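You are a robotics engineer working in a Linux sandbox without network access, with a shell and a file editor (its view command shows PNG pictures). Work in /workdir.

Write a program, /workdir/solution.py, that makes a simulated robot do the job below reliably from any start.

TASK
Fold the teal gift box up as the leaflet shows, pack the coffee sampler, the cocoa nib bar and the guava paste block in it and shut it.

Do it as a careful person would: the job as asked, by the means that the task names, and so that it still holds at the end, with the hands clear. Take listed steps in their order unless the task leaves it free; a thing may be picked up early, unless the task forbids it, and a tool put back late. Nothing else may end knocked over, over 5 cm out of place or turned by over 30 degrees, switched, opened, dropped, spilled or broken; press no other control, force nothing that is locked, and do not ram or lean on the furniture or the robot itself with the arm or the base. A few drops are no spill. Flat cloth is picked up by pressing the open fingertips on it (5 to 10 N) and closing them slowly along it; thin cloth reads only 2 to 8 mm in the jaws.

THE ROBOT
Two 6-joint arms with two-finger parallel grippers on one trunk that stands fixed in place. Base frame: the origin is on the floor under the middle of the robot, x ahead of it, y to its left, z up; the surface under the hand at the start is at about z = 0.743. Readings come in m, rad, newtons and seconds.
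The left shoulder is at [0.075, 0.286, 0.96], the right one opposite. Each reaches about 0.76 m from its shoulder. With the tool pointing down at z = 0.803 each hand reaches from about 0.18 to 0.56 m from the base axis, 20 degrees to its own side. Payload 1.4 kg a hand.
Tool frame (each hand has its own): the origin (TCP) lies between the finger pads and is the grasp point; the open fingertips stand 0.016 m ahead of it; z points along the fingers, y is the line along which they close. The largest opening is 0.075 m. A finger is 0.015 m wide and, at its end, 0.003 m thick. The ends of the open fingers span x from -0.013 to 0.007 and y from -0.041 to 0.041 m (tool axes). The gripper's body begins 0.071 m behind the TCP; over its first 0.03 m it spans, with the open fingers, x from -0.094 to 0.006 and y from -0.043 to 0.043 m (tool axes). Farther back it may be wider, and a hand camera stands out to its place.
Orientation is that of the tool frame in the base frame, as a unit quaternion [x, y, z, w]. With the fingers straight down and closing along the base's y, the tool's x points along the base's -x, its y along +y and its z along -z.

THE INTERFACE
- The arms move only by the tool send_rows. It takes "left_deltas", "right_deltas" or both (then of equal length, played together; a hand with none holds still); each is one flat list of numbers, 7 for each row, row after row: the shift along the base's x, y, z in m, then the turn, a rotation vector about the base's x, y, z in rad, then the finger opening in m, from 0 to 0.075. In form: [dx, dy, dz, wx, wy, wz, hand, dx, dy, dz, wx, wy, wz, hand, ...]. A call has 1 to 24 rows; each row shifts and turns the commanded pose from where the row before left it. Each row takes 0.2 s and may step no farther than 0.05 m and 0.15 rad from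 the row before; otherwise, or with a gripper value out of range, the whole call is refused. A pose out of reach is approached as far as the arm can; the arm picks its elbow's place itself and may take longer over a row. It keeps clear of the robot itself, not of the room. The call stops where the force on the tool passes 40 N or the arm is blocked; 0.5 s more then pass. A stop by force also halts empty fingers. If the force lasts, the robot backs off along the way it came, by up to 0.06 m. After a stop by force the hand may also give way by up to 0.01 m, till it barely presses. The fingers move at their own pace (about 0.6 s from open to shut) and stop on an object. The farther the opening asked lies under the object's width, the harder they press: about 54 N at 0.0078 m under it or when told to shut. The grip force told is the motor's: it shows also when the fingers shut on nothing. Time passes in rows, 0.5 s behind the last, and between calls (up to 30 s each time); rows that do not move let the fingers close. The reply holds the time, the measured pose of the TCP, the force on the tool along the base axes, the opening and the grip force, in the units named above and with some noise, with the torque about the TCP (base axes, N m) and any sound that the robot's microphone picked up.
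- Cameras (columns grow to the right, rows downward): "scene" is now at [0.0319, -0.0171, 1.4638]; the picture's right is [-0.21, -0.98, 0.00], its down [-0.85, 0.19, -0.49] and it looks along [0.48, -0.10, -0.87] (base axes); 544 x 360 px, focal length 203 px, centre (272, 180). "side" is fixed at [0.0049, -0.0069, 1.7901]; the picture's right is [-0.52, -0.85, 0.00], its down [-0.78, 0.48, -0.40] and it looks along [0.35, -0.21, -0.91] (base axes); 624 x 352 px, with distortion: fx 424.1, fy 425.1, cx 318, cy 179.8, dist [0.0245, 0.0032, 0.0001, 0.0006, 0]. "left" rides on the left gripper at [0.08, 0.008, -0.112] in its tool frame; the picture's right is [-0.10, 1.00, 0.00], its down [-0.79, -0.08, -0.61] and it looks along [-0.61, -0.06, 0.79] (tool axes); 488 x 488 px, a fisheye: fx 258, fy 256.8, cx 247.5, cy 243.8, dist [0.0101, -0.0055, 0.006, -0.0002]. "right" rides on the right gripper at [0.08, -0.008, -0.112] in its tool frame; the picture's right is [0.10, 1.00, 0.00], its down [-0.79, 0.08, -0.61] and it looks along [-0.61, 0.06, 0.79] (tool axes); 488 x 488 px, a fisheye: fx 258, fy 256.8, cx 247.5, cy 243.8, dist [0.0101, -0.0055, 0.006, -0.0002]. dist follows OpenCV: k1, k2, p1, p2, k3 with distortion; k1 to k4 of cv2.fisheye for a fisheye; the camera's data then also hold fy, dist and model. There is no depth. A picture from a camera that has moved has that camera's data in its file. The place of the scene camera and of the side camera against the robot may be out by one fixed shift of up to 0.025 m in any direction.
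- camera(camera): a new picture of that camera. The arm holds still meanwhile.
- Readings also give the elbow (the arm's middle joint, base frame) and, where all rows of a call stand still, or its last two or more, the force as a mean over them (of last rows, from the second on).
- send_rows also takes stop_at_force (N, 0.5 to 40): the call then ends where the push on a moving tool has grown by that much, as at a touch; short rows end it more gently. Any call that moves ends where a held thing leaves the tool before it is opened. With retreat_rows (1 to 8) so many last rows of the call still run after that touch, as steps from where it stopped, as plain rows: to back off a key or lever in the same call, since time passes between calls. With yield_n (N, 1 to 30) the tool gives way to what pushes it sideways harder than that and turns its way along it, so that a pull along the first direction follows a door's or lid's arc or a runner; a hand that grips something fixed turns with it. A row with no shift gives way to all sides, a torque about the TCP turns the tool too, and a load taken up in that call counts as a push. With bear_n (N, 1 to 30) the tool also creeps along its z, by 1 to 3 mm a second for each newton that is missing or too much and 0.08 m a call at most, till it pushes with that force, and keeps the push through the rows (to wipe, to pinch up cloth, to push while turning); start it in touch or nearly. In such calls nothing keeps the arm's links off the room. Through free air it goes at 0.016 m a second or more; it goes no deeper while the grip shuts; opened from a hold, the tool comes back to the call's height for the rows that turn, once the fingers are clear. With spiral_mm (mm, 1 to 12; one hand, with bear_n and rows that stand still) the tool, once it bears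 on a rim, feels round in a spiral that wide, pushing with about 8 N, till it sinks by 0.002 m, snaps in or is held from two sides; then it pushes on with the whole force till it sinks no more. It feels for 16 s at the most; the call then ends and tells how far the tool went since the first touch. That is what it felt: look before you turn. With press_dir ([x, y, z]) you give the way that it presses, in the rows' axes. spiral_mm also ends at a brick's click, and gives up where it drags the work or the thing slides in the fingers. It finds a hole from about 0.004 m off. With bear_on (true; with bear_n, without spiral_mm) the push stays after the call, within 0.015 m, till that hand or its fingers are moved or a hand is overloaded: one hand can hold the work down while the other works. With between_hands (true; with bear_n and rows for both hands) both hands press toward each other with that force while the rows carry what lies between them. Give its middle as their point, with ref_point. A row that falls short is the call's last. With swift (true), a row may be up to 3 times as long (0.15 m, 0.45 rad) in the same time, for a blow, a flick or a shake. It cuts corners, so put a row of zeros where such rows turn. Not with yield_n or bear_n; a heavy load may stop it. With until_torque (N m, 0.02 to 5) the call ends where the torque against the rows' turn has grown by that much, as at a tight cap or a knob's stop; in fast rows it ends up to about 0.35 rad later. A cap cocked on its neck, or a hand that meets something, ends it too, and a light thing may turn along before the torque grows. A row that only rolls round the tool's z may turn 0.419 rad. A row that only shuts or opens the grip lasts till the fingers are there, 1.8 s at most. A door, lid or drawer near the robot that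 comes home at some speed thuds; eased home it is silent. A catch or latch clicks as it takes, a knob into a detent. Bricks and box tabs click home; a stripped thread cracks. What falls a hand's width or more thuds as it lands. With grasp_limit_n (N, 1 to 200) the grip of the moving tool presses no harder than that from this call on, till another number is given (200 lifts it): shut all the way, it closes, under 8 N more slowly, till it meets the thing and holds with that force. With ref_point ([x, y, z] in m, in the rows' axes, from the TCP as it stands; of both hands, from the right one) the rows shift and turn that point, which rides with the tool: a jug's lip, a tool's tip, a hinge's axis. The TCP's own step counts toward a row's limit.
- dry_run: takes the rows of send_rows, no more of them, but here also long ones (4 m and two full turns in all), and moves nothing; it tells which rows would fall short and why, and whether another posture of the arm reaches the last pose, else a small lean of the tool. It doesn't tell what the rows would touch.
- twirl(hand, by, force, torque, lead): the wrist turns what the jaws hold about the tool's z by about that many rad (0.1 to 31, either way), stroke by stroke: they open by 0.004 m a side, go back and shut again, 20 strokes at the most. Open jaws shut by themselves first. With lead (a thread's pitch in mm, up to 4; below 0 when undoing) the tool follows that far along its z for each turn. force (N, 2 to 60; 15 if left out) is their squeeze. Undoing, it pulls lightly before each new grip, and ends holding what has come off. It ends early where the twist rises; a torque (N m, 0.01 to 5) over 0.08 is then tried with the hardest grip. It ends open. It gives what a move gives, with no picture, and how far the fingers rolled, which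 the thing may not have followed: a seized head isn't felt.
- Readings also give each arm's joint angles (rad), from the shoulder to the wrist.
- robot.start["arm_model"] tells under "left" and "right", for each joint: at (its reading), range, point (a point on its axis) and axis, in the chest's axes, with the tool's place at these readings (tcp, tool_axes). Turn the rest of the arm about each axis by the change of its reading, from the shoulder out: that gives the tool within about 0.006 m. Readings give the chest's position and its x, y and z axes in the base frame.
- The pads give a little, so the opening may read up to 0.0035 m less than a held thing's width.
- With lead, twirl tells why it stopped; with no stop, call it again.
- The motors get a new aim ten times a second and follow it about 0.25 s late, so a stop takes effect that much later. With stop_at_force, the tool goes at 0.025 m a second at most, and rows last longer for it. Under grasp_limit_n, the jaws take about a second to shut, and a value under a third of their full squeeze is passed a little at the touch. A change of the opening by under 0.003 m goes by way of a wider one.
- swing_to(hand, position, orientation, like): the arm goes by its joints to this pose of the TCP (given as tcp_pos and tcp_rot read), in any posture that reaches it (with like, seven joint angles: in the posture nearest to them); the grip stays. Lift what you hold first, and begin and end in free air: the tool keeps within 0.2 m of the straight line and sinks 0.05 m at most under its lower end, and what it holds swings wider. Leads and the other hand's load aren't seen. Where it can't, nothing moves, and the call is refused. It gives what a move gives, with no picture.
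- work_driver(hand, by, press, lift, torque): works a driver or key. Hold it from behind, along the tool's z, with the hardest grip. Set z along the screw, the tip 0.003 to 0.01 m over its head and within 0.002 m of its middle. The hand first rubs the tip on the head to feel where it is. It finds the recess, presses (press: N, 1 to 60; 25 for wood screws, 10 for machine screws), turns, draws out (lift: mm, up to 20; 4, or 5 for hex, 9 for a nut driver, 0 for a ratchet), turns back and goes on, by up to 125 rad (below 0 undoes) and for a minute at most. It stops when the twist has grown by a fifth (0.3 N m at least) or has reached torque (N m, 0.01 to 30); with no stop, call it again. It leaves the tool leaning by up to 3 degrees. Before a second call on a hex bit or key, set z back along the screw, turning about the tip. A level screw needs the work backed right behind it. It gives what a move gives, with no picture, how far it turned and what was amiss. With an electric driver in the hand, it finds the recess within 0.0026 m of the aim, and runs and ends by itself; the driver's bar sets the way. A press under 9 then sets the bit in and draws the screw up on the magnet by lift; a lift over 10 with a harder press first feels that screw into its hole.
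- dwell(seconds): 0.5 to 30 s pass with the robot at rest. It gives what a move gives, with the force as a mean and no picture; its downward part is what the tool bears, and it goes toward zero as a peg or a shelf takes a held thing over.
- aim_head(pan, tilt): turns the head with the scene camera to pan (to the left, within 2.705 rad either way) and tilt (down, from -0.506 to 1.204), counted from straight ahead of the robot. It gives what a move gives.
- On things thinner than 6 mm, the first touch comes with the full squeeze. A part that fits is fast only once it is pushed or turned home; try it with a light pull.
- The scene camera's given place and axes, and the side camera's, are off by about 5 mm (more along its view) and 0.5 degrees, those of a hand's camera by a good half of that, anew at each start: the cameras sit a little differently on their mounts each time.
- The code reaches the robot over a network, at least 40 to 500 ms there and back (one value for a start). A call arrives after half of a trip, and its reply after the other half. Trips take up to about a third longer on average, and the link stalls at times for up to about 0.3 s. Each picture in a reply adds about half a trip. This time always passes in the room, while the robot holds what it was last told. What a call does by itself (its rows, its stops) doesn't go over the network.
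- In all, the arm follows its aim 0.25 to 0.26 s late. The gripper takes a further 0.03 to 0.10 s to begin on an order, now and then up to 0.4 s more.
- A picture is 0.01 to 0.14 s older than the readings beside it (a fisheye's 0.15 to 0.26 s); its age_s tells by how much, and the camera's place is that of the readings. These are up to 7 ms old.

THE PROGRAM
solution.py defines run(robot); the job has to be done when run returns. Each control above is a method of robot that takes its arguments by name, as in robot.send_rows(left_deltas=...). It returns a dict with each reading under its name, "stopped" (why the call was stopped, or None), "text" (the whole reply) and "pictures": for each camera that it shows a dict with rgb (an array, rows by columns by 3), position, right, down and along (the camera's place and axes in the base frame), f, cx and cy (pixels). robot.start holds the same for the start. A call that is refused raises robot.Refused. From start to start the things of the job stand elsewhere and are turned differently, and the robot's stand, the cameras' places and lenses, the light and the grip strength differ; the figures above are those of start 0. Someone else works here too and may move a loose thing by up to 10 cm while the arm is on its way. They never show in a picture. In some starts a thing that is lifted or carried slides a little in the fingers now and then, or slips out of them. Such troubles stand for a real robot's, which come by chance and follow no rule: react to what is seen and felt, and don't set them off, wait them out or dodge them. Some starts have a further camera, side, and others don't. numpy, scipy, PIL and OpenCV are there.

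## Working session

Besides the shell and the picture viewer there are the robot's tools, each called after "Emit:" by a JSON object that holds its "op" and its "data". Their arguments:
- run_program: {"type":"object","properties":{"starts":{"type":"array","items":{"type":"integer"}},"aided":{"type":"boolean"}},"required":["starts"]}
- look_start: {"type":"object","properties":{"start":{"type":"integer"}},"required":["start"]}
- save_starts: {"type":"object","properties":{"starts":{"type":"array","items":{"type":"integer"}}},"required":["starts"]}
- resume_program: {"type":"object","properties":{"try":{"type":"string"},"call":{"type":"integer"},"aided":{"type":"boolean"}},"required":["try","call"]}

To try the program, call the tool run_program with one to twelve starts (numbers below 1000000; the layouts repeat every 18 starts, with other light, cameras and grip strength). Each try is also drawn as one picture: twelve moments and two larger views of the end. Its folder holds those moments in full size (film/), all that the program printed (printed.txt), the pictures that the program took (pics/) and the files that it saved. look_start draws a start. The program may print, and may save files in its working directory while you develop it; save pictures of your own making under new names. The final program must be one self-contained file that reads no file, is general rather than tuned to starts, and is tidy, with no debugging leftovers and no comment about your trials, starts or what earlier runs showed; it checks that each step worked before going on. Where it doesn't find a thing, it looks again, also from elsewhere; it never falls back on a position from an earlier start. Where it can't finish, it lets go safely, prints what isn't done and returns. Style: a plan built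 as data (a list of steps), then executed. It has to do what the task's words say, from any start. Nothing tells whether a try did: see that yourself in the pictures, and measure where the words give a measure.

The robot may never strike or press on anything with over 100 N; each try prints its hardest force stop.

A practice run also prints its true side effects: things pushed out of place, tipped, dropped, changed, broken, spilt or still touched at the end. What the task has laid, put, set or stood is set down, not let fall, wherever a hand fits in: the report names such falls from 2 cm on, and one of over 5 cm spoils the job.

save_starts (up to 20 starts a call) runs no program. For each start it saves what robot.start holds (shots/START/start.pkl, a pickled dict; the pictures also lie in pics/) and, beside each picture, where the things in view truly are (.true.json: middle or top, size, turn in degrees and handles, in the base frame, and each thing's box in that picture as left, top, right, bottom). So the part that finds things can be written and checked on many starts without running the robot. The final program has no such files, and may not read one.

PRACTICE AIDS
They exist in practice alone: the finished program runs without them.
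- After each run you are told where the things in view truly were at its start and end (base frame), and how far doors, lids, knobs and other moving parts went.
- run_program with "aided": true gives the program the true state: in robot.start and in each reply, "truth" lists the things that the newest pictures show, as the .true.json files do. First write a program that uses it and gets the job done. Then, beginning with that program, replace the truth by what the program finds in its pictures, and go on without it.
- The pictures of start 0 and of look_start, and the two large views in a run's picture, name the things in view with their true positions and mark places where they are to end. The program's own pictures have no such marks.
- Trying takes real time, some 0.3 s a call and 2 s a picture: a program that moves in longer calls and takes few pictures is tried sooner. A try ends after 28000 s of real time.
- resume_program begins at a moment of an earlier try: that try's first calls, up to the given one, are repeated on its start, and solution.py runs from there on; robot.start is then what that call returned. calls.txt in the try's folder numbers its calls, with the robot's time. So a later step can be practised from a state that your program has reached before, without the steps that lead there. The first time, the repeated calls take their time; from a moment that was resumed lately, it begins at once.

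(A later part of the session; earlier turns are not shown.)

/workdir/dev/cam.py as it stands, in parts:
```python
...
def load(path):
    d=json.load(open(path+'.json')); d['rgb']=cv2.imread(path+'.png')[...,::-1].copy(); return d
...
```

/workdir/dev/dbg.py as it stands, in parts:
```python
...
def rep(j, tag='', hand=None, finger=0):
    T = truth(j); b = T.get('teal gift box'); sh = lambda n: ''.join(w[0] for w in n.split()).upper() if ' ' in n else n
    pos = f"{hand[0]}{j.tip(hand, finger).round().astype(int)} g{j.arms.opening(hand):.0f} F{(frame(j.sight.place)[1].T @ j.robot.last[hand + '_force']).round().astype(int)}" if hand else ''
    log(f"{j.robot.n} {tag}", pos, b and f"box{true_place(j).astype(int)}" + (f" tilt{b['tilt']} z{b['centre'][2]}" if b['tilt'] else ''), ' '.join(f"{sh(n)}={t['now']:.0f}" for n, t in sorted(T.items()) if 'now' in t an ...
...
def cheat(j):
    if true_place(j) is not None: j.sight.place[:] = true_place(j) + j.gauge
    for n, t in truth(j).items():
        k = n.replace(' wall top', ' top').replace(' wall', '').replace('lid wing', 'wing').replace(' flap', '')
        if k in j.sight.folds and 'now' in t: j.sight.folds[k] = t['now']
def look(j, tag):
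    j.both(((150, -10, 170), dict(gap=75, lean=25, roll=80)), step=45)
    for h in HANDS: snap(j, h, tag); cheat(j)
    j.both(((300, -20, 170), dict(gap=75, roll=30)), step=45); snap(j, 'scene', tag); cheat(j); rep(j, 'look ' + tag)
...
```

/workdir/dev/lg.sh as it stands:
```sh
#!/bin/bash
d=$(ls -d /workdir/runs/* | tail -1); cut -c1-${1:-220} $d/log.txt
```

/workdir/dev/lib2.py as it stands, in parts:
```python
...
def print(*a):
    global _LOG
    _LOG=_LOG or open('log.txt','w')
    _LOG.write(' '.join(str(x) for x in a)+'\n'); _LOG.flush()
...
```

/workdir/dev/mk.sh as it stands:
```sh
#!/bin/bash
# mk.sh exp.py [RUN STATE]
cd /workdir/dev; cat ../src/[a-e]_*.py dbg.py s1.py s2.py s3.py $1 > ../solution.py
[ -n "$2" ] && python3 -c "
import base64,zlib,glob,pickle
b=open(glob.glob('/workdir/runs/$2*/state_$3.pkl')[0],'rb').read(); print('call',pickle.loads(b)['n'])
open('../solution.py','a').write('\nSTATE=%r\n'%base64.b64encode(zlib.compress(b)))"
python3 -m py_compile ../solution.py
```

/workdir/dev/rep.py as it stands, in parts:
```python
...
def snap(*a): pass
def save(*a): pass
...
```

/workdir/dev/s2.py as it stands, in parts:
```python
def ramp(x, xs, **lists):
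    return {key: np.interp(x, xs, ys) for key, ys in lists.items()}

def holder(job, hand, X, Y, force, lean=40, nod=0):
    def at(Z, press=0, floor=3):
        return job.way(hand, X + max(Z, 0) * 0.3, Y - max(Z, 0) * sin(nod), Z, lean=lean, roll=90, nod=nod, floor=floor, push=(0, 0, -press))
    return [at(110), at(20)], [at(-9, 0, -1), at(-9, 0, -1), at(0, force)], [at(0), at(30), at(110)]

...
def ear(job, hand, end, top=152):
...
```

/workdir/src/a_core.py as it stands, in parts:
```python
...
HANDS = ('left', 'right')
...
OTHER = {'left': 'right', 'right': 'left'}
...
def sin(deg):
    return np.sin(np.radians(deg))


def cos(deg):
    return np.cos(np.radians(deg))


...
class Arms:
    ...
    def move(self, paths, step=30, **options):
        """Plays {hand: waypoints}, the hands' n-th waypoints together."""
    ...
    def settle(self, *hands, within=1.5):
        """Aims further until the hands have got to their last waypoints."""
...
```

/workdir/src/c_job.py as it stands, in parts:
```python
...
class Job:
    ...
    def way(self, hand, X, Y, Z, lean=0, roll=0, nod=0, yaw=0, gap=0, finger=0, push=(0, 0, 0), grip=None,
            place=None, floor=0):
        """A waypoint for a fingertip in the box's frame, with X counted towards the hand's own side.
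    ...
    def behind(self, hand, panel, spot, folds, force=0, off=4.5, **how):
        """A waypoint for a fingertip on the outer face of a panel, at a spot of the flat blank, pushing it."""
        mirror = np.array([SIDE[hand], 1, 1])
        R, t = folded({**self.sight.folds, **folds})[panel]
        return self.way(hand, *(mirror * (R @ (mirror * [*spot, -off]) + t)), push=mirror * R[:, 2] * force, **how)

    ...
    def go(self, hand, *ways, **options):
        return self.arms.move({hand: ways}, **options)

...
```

View /workdir/pics/a.png

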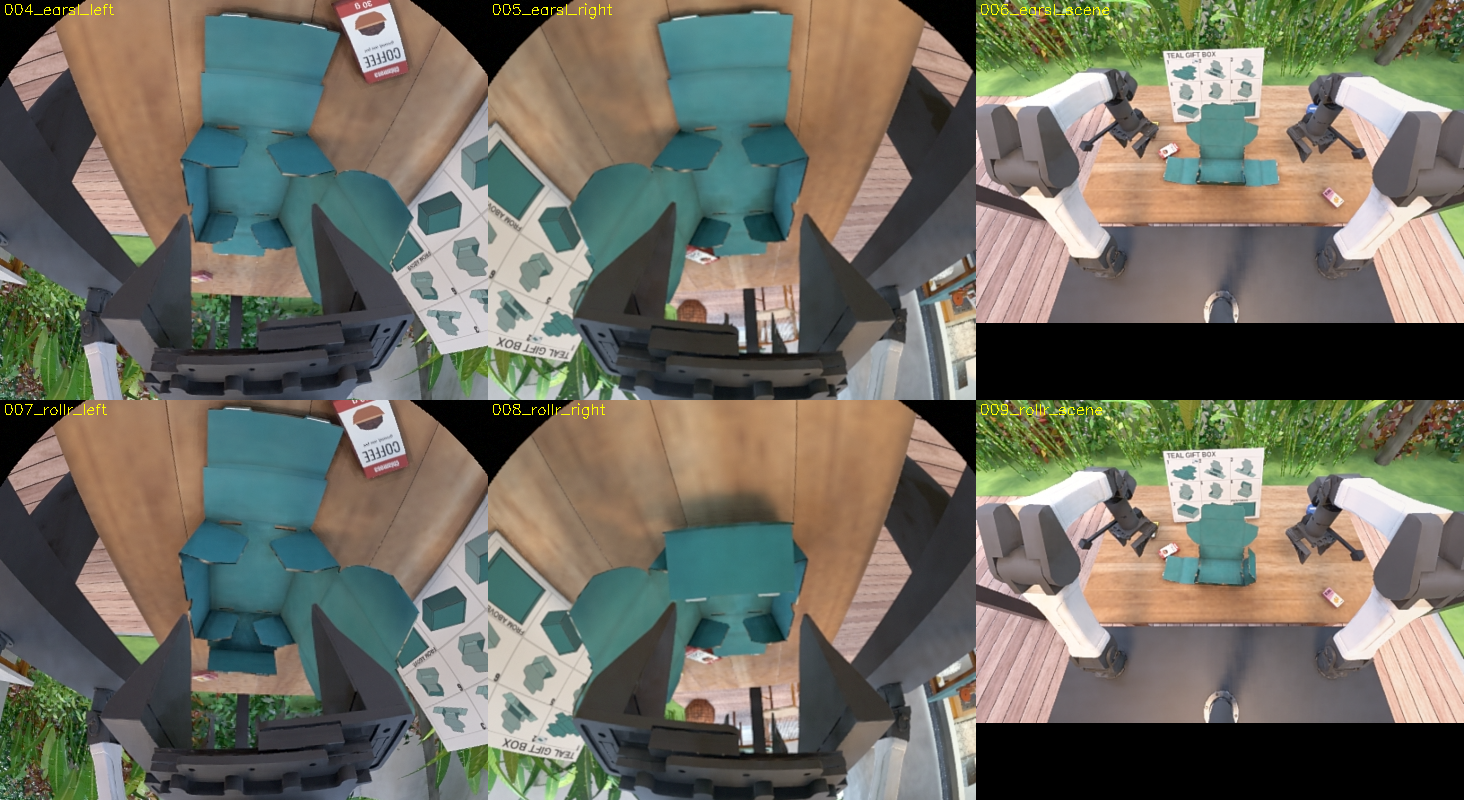

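```bash
cd /workdir/dev; cat > e25.py <<'EOF'
def ear_grip(job, hand, end, grip=50, up=0, wall=90, press=0):
    inward, high = 34, 28
    Y, Z = 61.5 + high * cos(wall) - inward * sin(wall), 1.5 + high * sin(wall) + inward * cos(wall)
    nod = 40 if end > 0 else 22
    return job.way(hand, 94, end * Y - up * sin(nod) * 0.6, Z + up, nod=nod, grip=grip, push=(0, 0, -press))
def square(job):
    ends = {'left': 1, 'right': -1}; walls = {'left': job.sight.folds['back'], 'right': job.sight.folds['front']}
    def both(*specs, **k): job.arms.move({h: [ear_grip(job, h, ends[h], **{'wall': walls[h], **s}) for s in specs] for h in HANDS}, **k)
    both(dict(up=90), dict(up=45)); job.arms.settle(*HANDS); both(dict(), step=15); job.arms.settle(*HANDS); rep(job, 'in', 'left'); rep(job, 'in', 'right')
    both(*[dict(grip=0)] * 4, grasp_limit_n=200); rep(job, 'grip', 'left'); rep(job, 'grip', 'right')
    both(dict(grip=0, wall=90, press=3), dict(grip=0, wall=90, press=8), step=5); rep(job, 'up', 'left'); rep(job, 'up', 'right')
    job.go('right', *[ear_grip(job, 'right', -1, 40)] * 3, ear_grip(job, 'right', -1, 40, 70)); rep(job, 'off', 'right')
def roll(job, hand):
    T = range(8)
    def at(t, spot=212, force=None, off=4):
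        outer, bend = np.interp(t, T, [0, 25, 55, 85, 90, 90, 90, 90]), np.interp(t, T, [0, 32, 50, 70, 100, 130, 155, 175])
        folds = {f'{hand} outer': outer, f'{hand} top': bend / 2, f'{hand} inner': bend / 2}
        how = ramp(t, T, nod=[12, 20, 25, 25, 25, 25, 25, 25], lean=[56, 50, 32, 12, 3, 0, 0, 0], gap=[0, 0, 0, 0, 62, 52, 34, 18], force=[0, 1, 1.5, 2, 2.5, 2, 1, 0])
        if force is not None: how['force'] = force
        return job.behind(hand, f'{hand} inner', (spot, -5), folds, off=off, finger=-1, floor=5, **how)
    job.go(hand, at(0, 255, off=-90), at(0, 250, off=-20))
    job.go(hand, at(0, 245, off=-3), at(0, off=-3), step=10); rep(job, 'under', hand, -1)
    for t in range(1, 8):
        job.go(hand, at(t - 0.5), at(t), step=10); rep(job, f'roll{t}', hand, -1)
    w = job.way(hand, 94.5, -5, 22, nod=25, grip=0)
    job.go(hand, w, w, w, grasp_limit_n=200); rep(job, 'click', hand, -1)
def let_go(job, hand):
    w = job.arms.way[hand]; w = w._replace(grip=32, push=np.zeros(3))
    job.go(hand, w, w, w, w._replace(p=w.p + [-20, 0, 80])); rep(job, 'rest', hand, -1)
def ears(job, hand):
    come, press, leave = holder(job, OTHER[hand], 45, 0, 12, lean=32, nod=10)
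    job.go(OTHER[hand], *come); job.go(OTHER[hand], *press, step=10)
    ear(job, hand, 1, 142); cheat(job); ear(job, hand, -1, 140); cheat(job)
    job.go(OTHER[hand], *leave)
def main(j):
    j.sight.folds.update(front=85, back=80)
    for h in ('right', 'left'): ears(j, h)
    look(j, 'ears'); save(j, 'ears')
    square(j); save(j, 'sq'); roll(j, 'right'); save(j, 'rollr'); let_go(j, 'left'); roll(j, 'left'); let_go(j, 'left'); let_go(j, 'right'); look(j, 'rolled'); save(j, 'rolled')
EOF
./mk.sh e25.py 042 bw
```

```text
call 199
```

Emit:
{"op": "resume_program", "data": {"try": "042_start4", "call": 199, "aided": true}}

```text
start 4: the program ran to its end; ended at 721 s after 71 calls; force stops 1, the hardest at 40 N; side effects: giftbox right side is still touched; giftbox right inner is still touched; giftbox left inner is still touched; picture: runs/045_start4/film.png
truly, at the start (base frame, m): teal gift box middle [0.388, -0.04, 0.744], turned -82.0 degrees; coffee sampler middle [0.506, 0.228, 0.753], turned -143.0 degrees; teal gift box inside top [0.392, -0.039, 0.746], turned -82.0 degrees; cocoa nib bar middle [0.626, 0.323, 0.751], turned -95.0 degrees; guava paste block middle [0.291, -0.434, 0.751], turned -54.0 degrees; teal gift box right front ear middle [0.313, -0.174, 0.744], turned to -0.0 degrees (shut 90.0, open 0.0); teal gift box front wall middle [0.295, -0.052, 0.744], turned to 0.0 degrees (shut 90.0, open 0.0); teal gift box right outer wall middle [0.406, -0.169, 0.744], turned to -0.0 degrees (shut 90.0, open 0.0); teal gift box right wall top middle [0.411, -0.205, 0.744], turned to 0.0 degrees (shut 90.0, open 0.0); teal gift box right inner wall middle [0.416, -0.24, 0.744], turned to 0.0 degrees (shut 90.0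, open 0.0); teal gift box right back ear middle [0.497, -0.148, 0.744], turned to 0.0 degrees (shut 90.0, open 0.0); teal gift box left front ear middle [0.28, 0.069, 0.744], turned to -0.0 degrees (shut 90.0, open 0.0); teal gift box back wall middle [0.482, -0.026, 0.744], turned to -0.0 degrees (shut 90.0, open 0.0); teal gift box left outer wall middle [0.37, 0.09, 0.745], turned to 0.0 degrees (shut 90.0, open 0.0); teal gift box left wall top middle [0.365, 0.126, 0.745], turned to 0.0 degrees (shut 90.0, open 0.0); teal gift box left back ear middle [0.463, 0.095, 0.744], turned to 0.0 degrees (shut 90.0, open 0.0)
truly, at the end (base frame, m): teal gift box middle [0.423, 0.011, 0.745], turned -90.0 degrees; coffee sampler middle [0.507, 0.225, 0.753], turned -145.0 degrees; teal gift box inside top [0.427, 0.011, 0.746], turned -90.0 degrees; cocoa nib bar middle [0.626, 0.323, 0.751], turned -95.0 degrees; guava paste block middle [0.291, -0.434, 0.751], turned -54.0 degrees; teal gift box right wall top middle [0.422, -0.086, 0.813], turned to 27.2 degrees (shut 90.0, open 0.0); teal gift box right inner wall middle [0.422, -0.065, 0.791], turned to 114.5 degrees (shut 90.0, open 0.0); teal gift box left inner wall middle [0.423, 0.21, 0.759], turned to 19.9 degrees (shut 90.0, open 0.0); teal gift box right outer wall middle [0.422, -0.088, 0.778], turned to 89.6 degrees (shut 90.0, open 0.0); teal gift box right front ear middle [0.385, -0.084, 0.779], turned to 89.5 degrees (shut 90.0, open 0.0); teal gift box right back ear middle [0.464, -0.085, 0.782], turned to 89.4 degrees (shut 90.0, open 0.0); teal gift box left wall top middle [0.423, 0.178, 0.746], turned to 1.6 degrees (shut 90.0, open 0.0); teal gift box left outer wall middle [0.423, 0.142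, 0.745], turned to 1.5 degrees (shut 90.0, open 0.0); teal gift box right lid wing middle [0.517, -0.1, 0.866], turned to -9.9 degrees (shut 90.0, open 0.0); teal gift box front wall middle [0.358, 0.011, 0.777], turned to 84.4 degrees (shut 90.0, open 0.0); teal gift box back wall middle [0.492, 0.011, 0.777], turned to 76.4 degrees (shut 90.0, open 0.0)
truly, parts that move: teal gift box right front ear turns from 90 (shut) to 0 (open) degrees: -0 at the start, -5.1 to 146.1 on the way, 89.5 at the end; teal gift box front wall turns from 90 (shut) to 0 (open) degrees: 0 at the start, 0 to 85.4 on the way, 84.4 at the end; teal gift box right outer wall turns from 90 (shut) to 0 (open) degrees: -0 at the start, -0 to 90.9 on the way, 89.6 at the end; teal gift box right wall top turns from 90 (shut) to 0 (open) degrees: 0 at the start, 0 to 47.8 on the way, 27.2 at the end; teal gift box right inner wall turns from 90 (shut) to 0 (open) degrees: 0 at the start, 0 to 114.5 on the way, 114.5 at the end; teal gift box right back ear turns from 90 (shut) to 0 (open) degrees: 0 at the start, 0 to 148.8 on the way, 89.4 at the end; teal gift box left front ear turns from 90 (shut) to 0 (open) degrees: -0 at the start, -5 to 151.4 on the way, 90.3 at the end; teal gift box back wall turns from 90 (shut) to 0 (open) degrees: -0 at the start, -0 to 80.3 on the way, 76.4 at the end
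```

```bash
cd /workdir/dev; ./lg.sh 200 | grep -v ':[369]0 \|:120 \|:136 '
```

```text
208 1:142 r[54 47 37] g0 F[ 4 -6  2] box[414  -3 -90] BW=66 FW=84 LFE=-5 RBE=148 RFE=-5 RLW=-10
210 rest r[189  16  80] g0 F[-2  0 -3] box[414  -3 -90] BW=66 FW=84 LFE=-5 RBE=89 RFE=-5 RIW=16
217 -1:140 r[ 59 -41  22] g0 F[ 3 -4  2] box[414  -3 -90] BW=66 FW=79 LFE=-5 RBE=89 RFE=146 RIW=16
219 rest r[189 -14  81] g0 F[-1  0 -4] box[414  -3 -90] BW=66 FW=79 LFE=-5 RBE=89 RFE=87 RIW=16
229 1:142 l[56 48 36] g0 F[-3 -4  3] box[413  -3 -90] BW=68 FW=84 LBE=152 RBE=88 RFE=84
231 rest l[190  14  78] g0 F[ 2 -2 -2] box[413  -3 -90] BW=68 FW=84 LBE=91 LFE=-5 LIW=17 RBE=88 RFE=84
238 -1:140 l[ 60 -42  20] g0 F[-3 -4  2] box[413  -3 -90] BW=68 FW=85 LBE=91 LFE=151 LIW=17 RBE=88 RFE=84
240 rest l[190 -16  77] g0 F[ 0  2 -4] box[413  -3 -90] BW=68 FW=84 LBE=91 LFE=90 LIW=17 RBE=88 RFE=84
246 look ears  box[413  -3 -90] LBE=91 LFE=90 LIW=17 RFE=83 RIW=16 RLW=-10
== state ears at call 246 t=672
251 in l[94 41 40] g50 F[-2 -4  1] box[413  -3 -90] BW=68 FW=84 LBE=91 LFE=90 RBE=88 RFE=83
251 in r[ 94 -29  32] g50 F[ 3 -5  2] box[413  -3 -90] BW=68 FW=84 LBE=91 LFE=90 RBE=88 RFE=83
252 grip l[93 42 40] g2 F[-2 -4  1] box[413  -4 -90] BW=68 FW=84 LBE=89 LFE=90 RBE=88 RFE=90
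252 grip r[ 92 -28  32] g2 F[ 0 -1  0] box[413  -4 -90] BW=68 FW=84 LBE=89 LFE=90 RBE=88 RFE=90
253 up l[91 38 37] g2 F[ 1  2 12] box[414  -4 -90] BW=71 FW=85 LBE=90 LFE=90 RBE=88 RFE=90
253 up r[ 92 -28  31] g2 F[ 2 -4 12] box[414  -4 -90] BW=71 FW=85 LBE=90 LFE=90 RBE=88 RFE=90
254 off r[ 94 -41  99] g40 F[ 1  0 -3] box[414  -4 -90] BW=72 FW=85 LBE=90 LFE=90 LIW=17 RBE=88 RFE=87
== state sq at call 254 t=688
256 under r[213  -4   7] g0 F[ 4  2 -1] box[414  -4 -90] BW=72 FW=85 LBE=90 LFE=90 LIW=17 RIW=19 RWT=2
257 roll1 r[187  -6  66] g0 F[ 3  5 -4] box[411  -2 -92] tilt4 z0.751 BW=76 LBE=93 LFE=90 LIW=17 LOW=2 RFE=87 RIW=30 ROW=17 RWT=8
258 roll2 r[128  -7 102] g0 F[ 2  2 -2] box[410  -1 -93] tilt1 z0.746 BW=72 LBE=93 LFE=90 LOW=2 RBE=88 RFE=87 RIW=31 ROW=56 RWT=8
259 roll3 r[70 -5 93] g0 F[ 8 -6  2] box[410  -1 -93] BW=72 LBE=92 LFE=90 RBE=92 RFE=95 RIW=38 ROW=91 RWT=13
260 roll4 r[53 -5 71] g62 F[ 3 -3  3] box[409   0 -93] BW=72 LBE=93 LFE=90 RBE=98 RFE=97 RIW=48 ROW=91 RWT=48
261 roll5 r[54 -3 58] g52 F[ 4 -3  9] box[409   0 -93] BW=72 LBE=93 LFE=90 RBE=93 RFE=91 RIW=85 ROW=90 RWT=33
262 roll6 r[59  1 55] g35 F[-1 -2 14] box[410   0 -93] BW=72 LBE=92 LFE=90 RBE=92 RFE=90 RIW=98 ROW=90 RWT=26
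263 roll7 r[65  3 56] g28 F[ 4 -6 16] box[411  -1 -92] BW=72 LBE=92 LFE=90 RBE=91 RFE=92 RIW=108 ROW=90 RWT=20
264 click r[67  3 55] g28 F[ 1 -5 20] box[411  -1 -92] BW=73 LBE=92 LFE=90 RBE=90 RFE=90 RIW=110 ROW=90 RWT=19
== state rollr at call 264 t=710
265 rest l[ 77   8 108] g32 F[-2  0 -5] box[422   8 -90] BW=74 FW=84 LBE=91 LFE=90 RBE=89 RFE=90 RIW=112 RLW=-10 ROW=90 RWT=20
  !267 t=719 stopped in row 6 (left hand): the force on the tool passed its limit at 40 N (the readings are from after the 
EXC Trouble('stopped in row 6 (left hand): the force on the tool passed its limit at 40 N (the readings are from after the stop); the commanded pose is no ['main:819', 'roll:802', 'go:491', 'move:227'
267 exc l[226  -7   9] g0 F[-2  5 -2] box[422  10 -90] BW=76 FW=84 LIW=20 LWT=2 RBE=89 RFE=90 RIW=114 RLW=-10 ROW=90 RWT=24
   other finger [226.3  -7.4   9. ]
268 exc r[62 17 58] g21 F[-1  0  1] box[422  10 -90] BW=76 FW=84 LIW=20 LWT=2 RBE=89 RFE=90 RIW=114 RLW=-10 ROW=90 RWT=25
   other finger [83.1 16.9 56.1]
end t= 718.6
```

```bash
cd /workdir/dev; python3 - <<'EOF'
s=open('e25.py').read()
s=s.replace("inward, high = 34, 28","inward, high = 40, 24").replace("nod = 40 if end > 0 else 22","nod = (40 if end > 0 else 22) - end * (90 - wall)")
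s=s.replace("both(dict(grip=0, wall=90, press=3), dict(grip=0, wall=90, press=8), step=5)","both(dict(grip=0, wall=91, press=3), dict(grip=0, wall=92, press=6), step=8)")
s=s.replace("finger=-1, floor=5","finger=-1, floor=8").replace("w._replace(p=w.p + [-20, 0, 80])","w._replace(p=w.p - w.R[:, 2] * 80)")
s=s.replace("""    j.sight.folds.update(front=85, back=80)
    for h in ('right', 'left'): ears(j, h)
    look(j, 'ears'); save(j, 'ears')
""","")
open('e25.py','w').write(s)
EOF
./mk.sh e25.py 045 ears
```

```text
call 246
```

Emit:
{"op": "resume_program", "data": {"try": "045_start4", "call": 246, "aided": true}}

```text
start 4: the program ran to its end; ended at 751 s after 36 calls; force stops 0; side effects: none; picture: runs/046_start4/film.png
truly, at the start (base frame, m): teal gift box middle [0.388, -0.04, 0.744], turned -82.0 degrees; coffee sampler middle [0.506, 0.228, 0.753], turned -143.0 degrees; teal gift box inside top [0.392, -0.039, 0.746], turned -82.0 degrees; cocoa nib bar middle [0.626, 0.323, 0.751], turned -95.0 degrees; guava paste block middle [0.291, -0.434, 0.751], turned -54.0 degrees; teal gift box right front ear middle [0.313, -0.174, 0.744], turned to -0.0 degrees (shut 90.0, open 0.0); teal gift box front wall middle [0.295, -0.052, 0.744], turned to 0.0 degrees (shut 90.0, open 0.0); teal gift box right outer wall middle [0.406, -0.169, 0.744], turned to -0.0 degrees (shut 90.0, open 0.0); teal gift box right wall top middle [0.411, -0.205, 0.744], turned to 0.0 degrees (shut 90.0, open 0.0); teal gift box right inner wall middle [0.416, -0.24, 0.744], turned to 0.0 degrees (shut 90.0, open 0.0); teal gift box right back ear middle [0.497, -0.148, 0.744], turned to 0.0 degrees (shut 90.0, open 0.0); teal gift box left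 front ear middle [0.28, 0.069, 0.744], turned to -0.0 degrees (shut 90.0, open 0.0); teal gift box back wall middle [0.482, -0.026, 0.744], turned to -0.0 degrees (shut 90.0, open 0.0); teal gift box left outer wall middle [0.37, 0.09, 0.745], turned to 0.0 degrees (shut 90.0, open 0.0); teal gift box left wall top middle [0.365, 0.126, 0.745], turned to 0.0 degrees (shut 90.0, open 0.0); teal gift box left back ear middle [0.463, 0.095, 0.744], turned to 0.0 degrees (shut 90.0, open 0.0)
truly, at the end (base frame, m): teal gift box middle [0.393, -0.01, 0.744], turned -91.0 degrees; coffee sampler middle [0.506, 0.223, 0.753], turned -144.0 degrees; teal gift box inside top [0.397, -0.01, 0.746], turned -91.0 degrees; cocoa nib bar middle [0.626, 0.323, 0.751], turned -95.0 degrees; guava paste block middle [0.291, -0.434, 0.751], turned -54.0 degrees; teal gift box right wall top middle [0.39, -0.148, 0.799], turned to 45.8 degrees (shut 90.0, open 0.0); teal gift box left lid wing middle [0.472, 0.099, 0.869], turned to -1.2 degrees (shut 90.0, open 0.0); teal gift box right lid wing middle [0.471, -0.123, 0.869], turned to -9.9 degrees (shut 90.0, open 0.0); teal gift box right inner wall middle [0.391, -0.117, 0.811], turned to 66.0 degrees (shut 90.0, open 0.0); teal gift box left wall top middle [0.396, 0.085, 0.81], turned to 75.3 degrees (shut 90.0, open 0.0); teal gift box right outer wall middle [0.391, -0.129, 0.77], turned to 51.5 degrees (shut 90.0, open 0.0); teal gift box left outer wall middle [0.396, 0.088, 0.777], turned to 89.7 degrees (shut 90.0, open 0.0); teal gift box left front ear middle [0.361, 0.086, 0.777], turned to 89.6 degrees (shut 90.0, open 0.0); teal gift box left inner wall middle [0.396, 0.081, 0.779], turned to 103.8 degrees (shut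 90.0, open 0.0); teal gift box right front ear middle [0.356, -0.105, 0.777], turned to 87.4 degrees (shut 90.0, open 0.0); teal gift box left back ear middle [0.433, 0.084, 0.779], turned to 89.5 degrees (shut 90.0, open 0.0)
truly, parts that move: teal gift box right front ear turns from 90 (shut) to 0 (open) degrees: -0 at the start, -5.1 to 146.1 on the way, 87.4 at the end; teal gift box front wall turns from 90 (shut) to 0 (open) degrees: 0 at the start, 0 to 90.9 on the way, 88.2 at the end; teal gift box right outer wall turns from 90 (shut) to 0 (open) degrees: -0 at the start, -0 to 90.4 on the way, 51.5 at the end; teal gift box right wall top turns from 90 (shut) to 0 (open) degrees: 0 at the start, 0 to 89.8 on the way, 45.8 at the end; teal gift box right inner wall turns from 90 (shut) to 0 (open) degrees: 0 at the start, 0 to 110.9 on the way, 66 at the end; teal gift box right back ear turns from 90 (shut) to 0 (open) degrees: 0 at the start, 0 to 148.8 on the way, 87.2 at the end; teal gift box left front ear turns from 90 (shut) to 0 (open) degrees: -0 at the start, -5 to 151.4 on the way, 89.6 at the end; teal gift box back wall turns from 90 (shut) to 0 (open) degrees: -0 at the start, -0 to 85.7 on the way, 84.9 at the end
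```

```bash
cd /workdir/dev; ./lg.sh 200
```

```text
251 in l[94 33 39] g50 F[ 0 -1  2] box[413  -3 -90] BW=68 FW=84 LBE=91 LFE=90 RBE=88 RFE=83
251 in r[ 93 -24  30] g50 F[ 1 -3  3] box[413  -3 -90] BW=68 FW=84 LBE=91 LFE=90 RBE=88 RFE=83
252 grip l[94 33 39] g2 F[3 3 3] box[412  -4 -90] BW=68 FW=84 LBE=88 LFE=90 RBE=88 RFE=90
252 grip r[ 93 -23  30] g2 F[0 0 2] box[412  -4 -90] BW=68 FW=84 LBE=88 LFE=90 RBE=88 RFE=90
253 up l[93 23 30] g2 F[1 3 8] box[414  -3 -89] FW=91 LBE=88 LFE=90 LIW=17 RBE=88 RFE=89
253 up r[ 93 -19  25] g2 F[ 3 -5  7] box[414  -3 -89] FW=91 LBE=88 LFE=90 LIW=17 RBE=88 RFE=89
254 off r[ 93 -36  97] g40 F[ 0  1 -3] box[414  -3 -89] BW=86 FW=91 LBE=88 LFE=90 LIW=17 RBE=88 RFE=87 RLW=-10
== state sq at call 254 t=689
256 under r[214  -4  10] g0 F[ 5  4 -3] box[413  -3 -89] BW=86 FW=91 LBE=88 LFE=90 LIW=17 RIW=19 RWT=2
257 roll1 r[188  -4  67] g0 F[ 3  5 -3] box[413  -4 -89] tilt1 z0.746 BW=86 LBE=88 LFE=90 LIW=17 RFE=87 RIW=30 ROW=20 RWT=7
258 roll2 r[128  -5 105] g0 F[ 4 -1  0] box[413  -4 -89] LBE=88 LFE=90 RBE=88 RFE=88 RIW=32 RLW=-10 ROW=57 RWT=9
259 roll3 r[70 -6 93] g0 F[ 5 -1  3] box[413  -3 -89] LBE=88 LFE=90 RBE=90 RFE=90 RIW=40 RLW=-10 ROW=90 RWT=14
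260 roll4 r[50 -6 69] g62 F[ 2 -2  3] box[413  -3 -89] LBE=88 LFE=90 RBE=89 RFE=90 RIW=48 RLW=-10 ROW=88 RWT=52
261 roll5 r[60 -5 47] g52 F[0 0 3] box[413  -3 -89] FW=91 LBE=88 LFE=90 RBE=89 RFE=89 RIW=59 ROW=86 RWT=73
262 roll6 r[65 -2 36] g34 F[-4  1  1] box[413  -3 -89] FW=91 LBE=88 LFE=90 RBE=89 RFE=90 RIW=66 ROW=88 RWT=81
263 roll7 r[78 -2 34] g20 F[-2  1  6] box[413  -3 -89] FW=91 LBE=88 LFE=90 RBE=90 RFE=90 RIW=74 ROW=90 RWT=90
264 click r[80 -2 34] g15 F[ 2 -3 11] box[413  -3 -89] FW=91 LBE=88 LFE=90 RBE=90 RFE=90 RIW=94 ROW=90 RWT=76
== state rollr at call 264 t=711
265 rest l[ 78 -32  82] g32 F[ 2  3 -1] box[417   1 -90] tilt1 z0.746 FW=89 LBE=88 LFE=90 RBE=90 RFE=90 RIW=110 RLW=-10 ROW=90 RWT=70
267 under l[212  -7   7] g0 F[-3  4 -4] box[417   1 -90] tilt1 z0.746 BW=85 FW=89 LIW=18 RBE=90 RFE=90 RIW=110 RLW=-10 ROW=90 RWT=70
268 roll1 l[188  -5  64] g0 F[-5  7 -4] box[417   1 -90] tilt2 z0.748 FW=89 LFE=90 LIW=30 LOW=18 LWT=7 RBE=90 RFE=90 RIW=109 RLW=-10 ROW=90 RWT=71
269 roll2 l[129  -7 100] g0 F[-1  3 -3] box[417   1 -90] tilt1 z0.747 LBE=88 LFE=90 LIW=29 LOW=61 LWT=7 RBE=90 RFE=90 RIW=110 ROW=90 RWT=71
270 roll3 l[75 -7 90] g0 F[-6 -4  3] box[418   0 -90] tilt1 z0.746 LBE=90 LFE=90 LIW=42 LOW=90 LWT=23 RBE=90 RFE=90 RIW=110 ROW=90 RWT=70
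271 roll4 l[52 -6 65] g62 F[-1 -3  2] box[418   0 -90] tilt1 z0.745 FW=89 LBE=91 LFE=90 LIW=45 LOW=88 LWT=63 RBE=90 RFE=90 RIW=110 ROW=90 RWT=70
272 roll5 l[60 -5 43] g52 F[ 0 -1  5] box[418   0 -90] FW=89 LBE=89 LFE=90 LIW=52 LOW=87 LWT=83 RBE=90 RFE=90 RIW=110 ROW=90 RWT=70
273 roll6 l[68 -2 34] g34 F[1 0 4] box[418   0 -90] FW=89 LBE=89 LFE=90 LIW=55 LOW=89 LWT=94 RBE=90 RFE=90 RIW=111 ROW=90 RWT=70
274 roll7 l[80 -1 31] g20 F[-1 -1  7] box[419  -1 -91] FW=89 LBE=91 LFE=90 LIW=79 LOW=90 LWT=85 RBE=90 RFE=90 RIW=111 ROW=90 RWT=69
275 click l[89  0 30] g8 F[1 1 8] box[419  -2 -91] FW=88 LBE=90 LFE=90 LIW=105 LOW=90 LWT=75 RBE=90 RFE=90 RIW=111 ROW=90 RWT=69
276 rest l[ 79 -40  92] g31 F[-1 -1 -2] box[419  -2 -91] FW=88 LBE=90 LFE=90 LIW=104 LOW=90 LWT=75 RBE=90 RFE=90 RIW=110 ROW=90 RWT=70
277 rest r[ 77 -38  96] g32 F[ 0  1 -2] box[387 -31 -93] tilt20 z0.779 FW=88 LBE=90 LFE=90 LIW=104 LOW=90 LWT=75 RBE=89 RFE=89 RIW=88 ROW=87 RWT=61
282 look rolled  box[393 -10 -91] LBE=90 LFE=90 LIW=104 LOW=90 LWT=75 RFE=87 RIW=66 RLW=-10 ROW=52 RWT=46
== state rolled at call 282 t=750
end t= 750.1
```

```bash
cd /workdir/runs/046*; tail -22 calls.txt | cut -c1-200; cat printed.txt | tail -5; python3 -c "
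import pickle
d=pickle.load(open('state_rollr.pkl','rb'))['reply']; print(list(d)); print(d['text'])"; grep -il 'click\|sound' ../*/log.txt ../*/calls.txt ../*/printed.txt; cd ../../dev; python3 v.py 046 3 1.0
```

```text
261 706.6 s send_rows
262 708.1 s send_rows
263 709.5 s send_rows
264 711.1 s send_rows
265 713.9 s send_rows
266 717.5 s send_rows
267 719.8 s send_rows
268 722.2 s send_rows
269 724.9 s send_rows
270 727.6 s send_rows
271 729.4 s send_rows
272 731.3 s send_rows
273 732.8 s send_rows
274 734.2 s send_rows
275 736.5 s send_rows
276 738.9 s send_rows
277 742.0 s send_rows
278 745.6 s send_rows
279 746.1 s camera
280 746.9 s camera
281 750.1 s send_rows
282 750.7 s camera
['stopped', 'text', 'time', 'left_tcp_pos', 'left_tcp_rot', 'left_force', 'left_torque', 'left_grip_width', 'left_grip_force', 'left_joint angles', 'left_elbow', 'right_tcp_pos', 'right_tcp_rot', 'right_force', 'right_torque', 'right_grip_width', 'right_grip_force', 'right_joint angles', 'right_elbow', 'chest position', 'chest axes', 'head pan, tilt', 'truth', 'arm_model', "left joints allow a turn about the tool's z of", "right joints allow a turn about the tool's z of", 'taken', 'left_mean force', 'right_mean force']
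time: 711.1
left_tcp_pos: [0.4257, 0.0941, 0.7774]
left_tcp_rot: [-0.031, 0.937, -0.012, 0.348]
left_force: [2.7, -1.2, 7.9]
left_mean force: [2.95, -0.45, 7.33]
left_torque: [0.04, 0.57, 0.02]
left_grip_width: 0.0021
left_grip_force: 47.9
left_joint angles: [0.609, 0.525, 0.0, 2.173, -0.173, 1.953, 0.553]
left_elbow: [0.1846, 0.2138, 1.1875]
right_tcp_pos: [0.4038, -0.0947, 0.7897]
right_tcp_rot: [0.004, 0.977, -0.008, 0.215]
right_force: [-2.8, -2.4, 10.8]
right_mean force: [-0.58, -0.14, 9.84]
right_torque: [0.78, -0.04, 0.11]
right_grip_width: 0.0148
right_grip_force: 45.1
right_joint angles: [0.585, 0.536, 0.0, 1.957, 0.293, 1.82, 0.548]
right_elbow: [0.1896, -0.2171, 1.187]
right joints allow a turn about the tool's z of: [1.571, -2.618]
chest position: [-0.0002, -0.0001, 0.9602]
chest axes: [[1.0, 0.0, 0.0003], [0.0, 1.0, 0.0001], [-0.0003, -0.0001, 1.0]]
head pan, tilt: [0.0, 1.049]
../043_start4/log.txt
../044_start4/log.txt
../045_start4/log.txt
../046_start4/log.txt
```

View /workdir/pics/a.png

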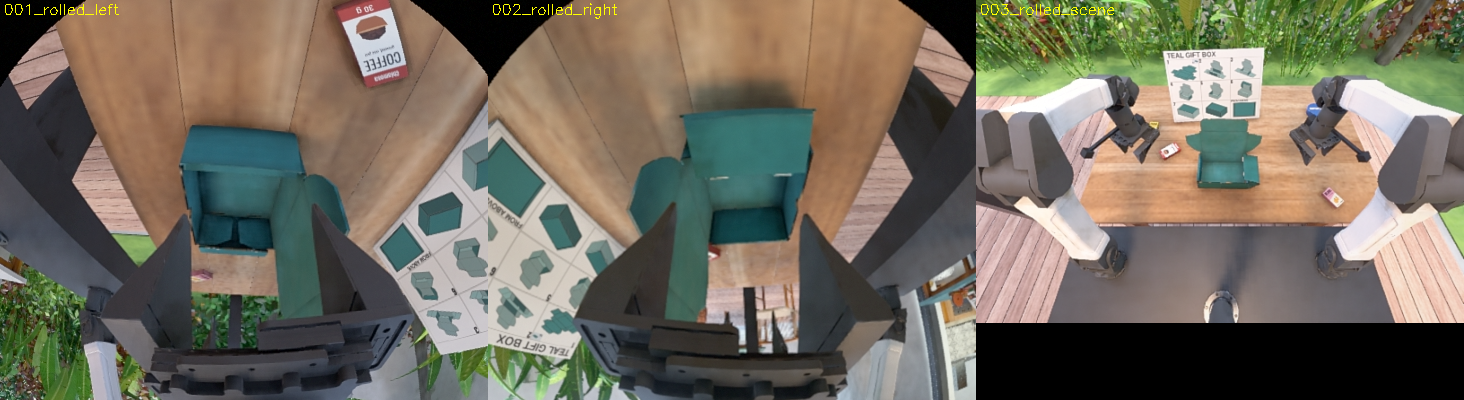

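```bash
cd /workdir/runs/046*; python3 -c "
import pickle
d=pickle.load(open('state_rolled.pkl','rb'))['reply']; print(list(d))
for t in d['truth']: print(t)"; cat printed.txt | head
```

```text
['stopped', 'text', 'time', 'left_tcp_pos', 'left_tcp_rot', 'left_force', 'left_torque', 'left_grip_width', 'left_grip_force', 'left_joint angles', 'left_elbow', 'right_tcp_pos', 'right_tcp_rot', 'right_force', 'right_torque', 'right_grip_width', 'right_grip_force', 'right_joint angles', 'right_elbow', 'chest position', 'chest axes', 'head pan, tilt', 'truth', 'arm_model', "left joints allow a turn about the tool's z of", "right joints allow a turn about the tool's z of", 'taken', 'left_mean force', 'right_mean force']
{'name': 'teal gift box', 'centre': [0.393, -0.01, 0.744], 'size': [0.196, 0.123, 0.003], 'yaw': -91.0, 'tilt': 0, 'foot_top_z': [0.743, 0.746]}
{'name': 'coffee sampler', 'centre': [0.506, 0.223, 0.753], 'size': [0.046, 0.085, 0.02], 'yaw': -144.0, 'tilt': 0, 'foot_top_z': [0.743, 0.763]}
{'name': 'teal gift box inside', 'top': [0.397, -0.01, 0.746], 'size': [0.152, 0.096], 'yaw': -91.0}
{'name': 'cocoa nib bar', 'centre': [0.626, 0.323, 0.751], 'size': [0.04, 0.088, 0.016], 'yaw': -95.0, 'tilt': 0, 'foot_top_z': [0.743, 0.759]}
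{'name': 'guava paste block', 'centre': [0.291, -0.434, 0.751], 'size': [0.042, 0.07, 0.017], 'yaw': -54.0, 'tilt': 0, 'foot_top_z': [0.743, 0.76]}
{'name': 'teal gift box right wall top', 'centre': [0.39, -0.148, 0.799], 'moves': 'turns', 'axis': [-1.0, 0.02, 0.0], 'pivot': [0.39, -0.149, 0.795], 'now': 45.8, 'shut_open': [90.0, 0.0]}
{'name': 'teal gift box left lid wing', 'centre': [0.472, 0.099, 0.869], 'handles': [[0.475, 0.123, 0.882]], 'moves': 'turns', 'axis': [0.11, 0.0, 0.99], 'pivot': [0.471, 0.075, 0.867], 'now': -1.2, 'shut_open': [90.0, 0.0]}
{'name': 'teal gift box right lid wing', 'centre': [0.471, -0.123, 0.869], 'handles': [[0.476, -0.146, 0.881]], 'moves': 'turns', 'axis': [-0.11, 0.0, -0.99], 'pivot': [0.467, -0.099, 0.867], 'now': -9.9, 'shut_open': [90.0, 0.0]}
{'name': 'teal gift box right inner wall', 'centre': [0.391, -0.117, 0.811], 'handles': [[0.392, -0.094, 0.818]], 'moves': 'turns', 'axis': [-1.0, 0.02, 0.0], 'pivot': [0.39, -0.148, 0.802], 'now': 66.0, 'shut_open': [90.0, 0.0]}
{'name': 'teal gift box left wall top', 'centre': [0.396, 0.085, 0.81], 'moves': 'turns', 'axis': [1.0, -0.02, 0.0], 'pivot': [0.396, 0.089, 0.81], 'now': 75.3, 'shut_open': [90.0, 0.0]}
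{'name': 'teal gift box right outer wall', 'centre': [0.391, -0.129, 0.77], 'moves': 'turns', 'axis': [-1.0, 0.02, 0.0], 'pivot': [0.391, -0.108, 0.744], 'now': 51.5, 'shut_open': [90.0, 0.0]}
{'name': 'teal gift box left outer wall', 'centre': [0.396, 0.088, 0.777], 'moves': 'turns', 'axis': [1.0, -0.02, 0.0], 'pivot': [0.396, 0.088, 0.744], 'now': 89.7, 'shut_open': [90.0, 0.0]}
{'name': 'teal gift box left front ear', 'centre': [0.361, 0.086, 0.777], 'handles': [[0.383, 0.086, 0.773]], 'moves': 'turns', 'axis': [0.03, 0.0, -1.0], 'pivot': [0.333, 0.086, 0.778], 'now': 89.6, 'shut_open': [90.0, 0.0]}
{'name': 'teal gift box left inner wall', 'centre': [0.396, 0.081, 0.779], 'handles': [[0.396, 0.081, 0.755]], 'moves': 'turns', 'axis': [1.0, -0.02, 0.0], 'pivot': [0.396, 0.082, 0.811], 'now': 103.8, 'shut_open': [90.0, 0.0]}
{'name': 'teal gift box right front ear', 'centre': [0.356, -0.105, 0.777], 'handles': [[0.378, -0.107, 0.773]], 'moves': 'turns', 'axis': [-0.03, 0.0, 1.0], 'pivot': [0.329, -0.103, 0.778], 'now': 87.4, 'shut_open': [90.0, 0.0]}
{'name': 'teal gift box left back ear', 'centre': [0.433, 0.084, 0.779], 'handles': [[0.411, 0.085, 0.777]], 'moves': 'turns', 'axis': [0.11, 0.0, 0.99], 'pivot': [0.461, 0.083, 0.778], 'now': 89.5, 'shut_open': [90.0, 0.0]}
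```

```bash
cd /workdir/dev; cat > e26.py <<'EOF'
exec_ = None
def let_go(job, hand):
    w = job.arms.way[hand]; w = w._replace(grip=32, push=np.zeros(3))
    job.go(hand, w, w, w, w._replace(p=w.p - w.R[:, 2] * 80)); rep(job, 'rest', hand, -1)
def press_top(job, hand):
    def at(Z, f=0): return job.way(hand, 95, -5, Z, nod=25, roll=0, lean=0, push=(0, 0, -f))
    job.go(hand, at(120), at(80)); job.arms.settle(hand); job.go(hand, at(68), at(68, 8), step=8); rep(job, 'p8', hand)
    job.go(hand, at(68, 15)); rep(job, 'p15', hand); job.go(hand, at(68, 25)); rep(job, 'p25', hand); job.go(hand, at(72), at(110)); rep(job, 'off', hand)
def hold_side(job, hand):
    def at(Z, g, f=0): return job.way(hand, 94.5, 5 - (Z - 25) * 0.47, Z, nod=25, grip=g, push=(0, 0, -f))
    job.go(hand, at(110, 45), at(25, 45), step=20); job.go(hand, *[at(25, 6)] * 4, at(25, 6, 5)); rep(job, 'held', hand)
def straddle(job, hand):
    a0 = job.sight.folds[f'{hand} outer']
    def at(a, r=50, gap=62, out=4, **k):
        return job.behind(hand, f'{hand} outer', (98.1 + r, 0), {f'{hand} outer': a}, off=out, gap=gap, finger=1, lean=90 - a, nod=25, **k)
    job.go(hand, at(a0, 120, 75, 12), at(a0, 55, 75, 12), step=20); rep(job, 'over', hand, 1)
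    job.go(hand, at(a0, 55, 66), at(70, 53), at(90), step=12); rep(job, 'up', hand, 1)
    job.go(hand, at(90, 40, 50), at(90, 32, 36), step=8); rep(job, 't6', hand, 1)
def home(job, hand):
    def at(Y, Z, nod, gap, f=0): return job.way(hand, 102, Y, Z, nod=nod, gap=gap, finger=1, push=(0, 0, -f))
    job.go(hand, at(15, 24, 38, 32), at(25, 17, 47, 26), step=8); rep(job, 'deep', hand, 1)
    for f in (0, 8, 14): job.go(hand, at(25, 13, 47, 26, f), at(25, 13, 47, 26, f)); rep(job, f'palm{f}', hand, 1)
    for g in (18, 12, 8): job.go(hand, *[at(25, 13, 47, g, 14)] * 3); rep(job, f'g{g}', hand, 1)
def main(j):
    cheat(j); j.go('right', j.way('right', 260, -30, 170, gap=75)); press_top(j, 'left'); cheat(j); hold_side(j, 'left'); cheat(j); straddle(j, 'right'); save(j, 't6'); home(j, 'right'); snap(j, 'left', 'home'); snap(j, 'scene', 'home')
    let_go(j, 'right'); let_go(j, 'left'); look(j, 'rolled'); save(j, 'rolled')
EOF
./mk.sh e26.py 046 rolled
```

```text
call 282
```

Emit:
{"op": "resume_program", "data": {"try": "046_start4", "call": 282, "aided": true}}

```text
start 4: the program ran to its end; ended at 791 s after 20 calls; force stops 0; side effects: giftbox right side is still touched; giftbox right roll is still touched; giftbox right inner is still touched; giftbox left side is still touched; giftbox left inner is still touched; picture: runs/047_start4/film.png
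truly, at the start (base frame, m): teal gift box middle [0.388, -0.04, 0.744], turned -82.0 degrees; coffee sampler middle [0.506, 0.228, 0.753], turned -143.0 degrees; teal gift box inside top [0.392, -0.039, 0.746], turned -82.0 degrees; cocoa nib bar middle [0.626, 0.323, 0.751], turned -95.0 degrees; guava paste block middle [0.291, -0.434, 0.751], turned -54.0 degrees; teal gift box right front ear middle [0.313, -0.174, 0.744], turned to -0.0 degrees (shut 90.0, open 0.0); teal gift box front wall middle [0.295, -0.052, 0.744], turned to 0.0 degrees (shut 90.0, open 0.0); teal gift box right outer wall middle [0.406, -0.169, 0.744], turned to -0.0 degrees (shut 90.0, open 0.0); teal gift box right wall top middle [0.411, -0.205, 0.744], turned to 0.0 degrees (shut 90.0, open 0.0); teal gift box right inner wall middle [0.416, -0.24, 0.744], turned to 0.0 degrees (shut 90.0, open 0.0); teal gift box right back ear middle [0.497, -0.148, 0.744], turned to 0.0 degrees (shut 90.0, open 0.0); teal gift box left front ear middle [0.28, 0.069, 0.744], turned to -0.0 degrees (shut 90.0, open 0.0); teal gift box back wall middle [0.482, -0.026, 0.744], turned to -0.0 degrees (shut 90.0, open 0.0); teal gift box left outer wall middle [0.37, 0.09, 0.745], turned to 0.0 degrees (shut 90.0, open 0.0); teal gift box left wall top middle [0.365, 0.126, 0.745], turned to 0.0 degrees (shut 90.0, open 0.0); teal gift box left back ear middle [0.463, 0.095, 0.744], turned to 0.0 degrees (shut 90.0, open 0.0)
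truly, at the end (base frame, m): teal gift box middle [0.424, 0.011, 0.745], turned -84.0 degrees; coffee sampler middle [0.506, 0.223, 0.753], turned -144.0 degrees; teal gift box inside top [0.428, 0.012, 0.746], turned -84.0 degrees; cocoa nib bar middle [0.626, 0.323, 0.751], turned -95.0 degrees; guava paste block middle [0.291, -0.434, 0.751], turned -54.0 degrees; teal gift box left outer wall middle [0.414, 0.109, 0.778], turned to 90.3 degrees (shut 90.0, open 0.0); teal gift box left inner wall middle [0.415, 0.103, 0.778], turned to 94.0 degrees (shut 90.0, open 0.0); teal gift box right wall top middle [0.433, -0.085, 0.813], turned to 30.5 degrees (shut 90.0, open 0.0); teal gift box left front ear middle [0.378, 0.102, 0.778], turned to 89.9 degrees (shut 90.0, open 0.0); teal gift box left wall top middle [0.415, 0.105, 0.81], turned to 86.4 degrees (shut 90.0, open 0.0); teal gift box right inner wall middle [0.43, -0.053, 0.806], turned to 77.0 degrees (shut 90.0, open 0.0); teal gift box left back ear middle [0.448, 0.109, 0.776], turned to 89.8 degrees (shut 90.0, open 0.0); teal gift box right outer wall middle [0.433, -0.087, 0.777], turned to 89.5 degrees (shut 90.0, open 0.0); teal gift box right back ear middle [0.466, -0.08, 0.775], turned to 89.6 degrees (shut 90.0, open 0.0); teal gift box right front ear middle [0.397, -0.087, 0.778], turned to 89.5 degrees (shut 90.0, open 0.0); teal gift box right lid wing middle [0.498, -0.093, 0.871], turned to -9.9 degrees (shut 90.0, open 0.0)
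truly, parts that move: teal gift box right front ear turns from 90 (shut) to 0 (open) degrees: -0 at the start, -0 to 91.8 on the way, 89.5 at the end; teal gift box front wall turns from 90 (shut) to 0 (open) degrees: 0 at the start, 0 to 90.9 on the way, 85.9 at the end; teal gift box right outer wall turns from 90 (shut) to 0 (open) degrees: -0 at the start, -0 to 90.5 on the way, 89.5 at the end; teal gift box right wall top turns from 90 (shut) to 0 (open) degrees: 0 at the start, 0 to 89.8 on the way, 30.5 at the end; teal gift box right inner wall turns from 90 (shut) to 0 (open) degrees: 0 at the start, 0 to 110.9 on the way, 77 at the end; teal gift box right back ear turns from 90 (shut) to 0 (open) degrees: 0 at the start, 0 to 132.6 on the way, 89.6 at the end; teal gift box left front ear turns from 90 (shut) to 0 (open) degrees: -0 at the start, -0 to 90.4 on the way, 89.9 at the end; teal gift box back wall turns from 90 (shut) to 0 (open) degrees: -0 at the start, -0 to 85.7 on the way, 84.2 at the end
```

```bash
cd /workdir/dev; ./lg.sh 200
```

```text
  !286 t=759 heard: click, click
286 p8 l[94 -5 72] g0 F[-3 -4 13] box[393 -10 -91] BW=84 FW=86 LBE=90 LFE=90 LIW=99 LOW=90 LWT=80 RWT=46
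287 p15 l[94 -6 71] g0 F[ 0  0 19] box[393 -10 -91] BW=84 FW=86 LBE=90 LFE=90 LIW=98 LOW=90 LWT=81 RWT=46
288 p25 l[ 98 -11  65] g0 F[ 1  0 28] box[393 -10 -91] BW=84 FW=86 LBE=91 LFE=90 LIW=94 LOW=90 LWT=85 RWT=46
289 off l[ 93  -4 110] g0 F[ 0 -1 -2] box[393 -10 -91] BW=84 FW=86 LBE=90 LFE=90 LIW=93 LOW=90 LWT=86 RWT=46
291 held l[94  5 23] g9 F[-2 -3  6] box[393 -10 -92] BW=84 FW=86 LBE=90 LFE=90 LIW=94 LOW=90 LWT=86 RFE=87 RWT=46
292 over r[142  -1  38] g75 F[2 1 3] box[393 -10 -92] FW=86 LBE=90 LFE=90 LIW=94 LOW=90 LWT=86 RBE=87 RFE=87 RIW=66 ROW=51 RWT=46
293 up r[104  -5  61] g62 F[ 7 -6  7] box[393 -10 -92] LBE=90 LFE=90 LIW=94 LOW=90 LWT=86 RBE=132 RFE=88 RIW=76 RLW=-10 ROW=82 RWT=37
294 t6 r[92  5 61] g40 F[ 2 -4 19] box[400  -3 -90] LBE=90 LFE=90 LIW=94 LOW=90 LWT=86 RBE=133 RFE=89 RIW=109 RLW=-10 ROW=87 RWT=2
== state t6 at call 294 t=778
295 deep r[75 60 68] g27 F[ 5 -7 16] box[420   8 -84] LBE=90 LFE=90 LIW=94 LOW=90 LWT=86 RBE=132 RFE=90 RIW=96 RLW=-10 ROW=90 RWT=16
296 palm0 r[75 62 68] g28 F[ 4 -6 17] box[420   8 -84] LBE=90 LFE=90 LIW=94 LOW=90 LWT=86 RBE=132 RFE=90 RIW=95 RLW=-10 ROW=90 RWT=17
297 palm8 r[75 60 65] g28 F[ 2 -5 21] box[420   8 -84] LBE=90 LFE=90 LIW=94 LOW=90 LWT=86 RBE=132 RFE=90 RIW=95 RLW=-10 ROW=90 RWT=17
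298 palm14 r[76 58 59] g27 F[ 5 -6 24] box[420   8 -84] LBE=90 LFE=90 LIW=94 LOW=90 LWT=86 RBE=132 RFE=92 RIW=94 RLW=-10 ROW=90 RWT=18
  !299 t=788 stopped in row 3 (right hand): the arm was blocked; the commanded pose is now the measured one
EXC Trouble('stopped in row 3 (right hand): the arm was blocked; the commanded pose is now the measured one') ['main:805', 'home:803', 'go:491', 'move:227']
299 exc l[109  22  25] g9 F[0 1 0] box[424  12 -84] LBE=90 LFE=90 LIW=94 LOW=90 LWT=86 RBE=94 RFE=90 RIW=77 RLW=-10 ROW=90 RWT=27
   other finger [117.7  20.7  25. ]
300 exc r[51 69 80] g18 F[-1  1  2] box[424  11 -84] LBE=90 LFE=90 LIW=94 LOW=90 LWT=86 RBE=90 RFE=90 RIW=77 RLW=-10 ROW=90 RWT=30
   other finger [69.3 68.8 76.5]
end t= 788.1
```

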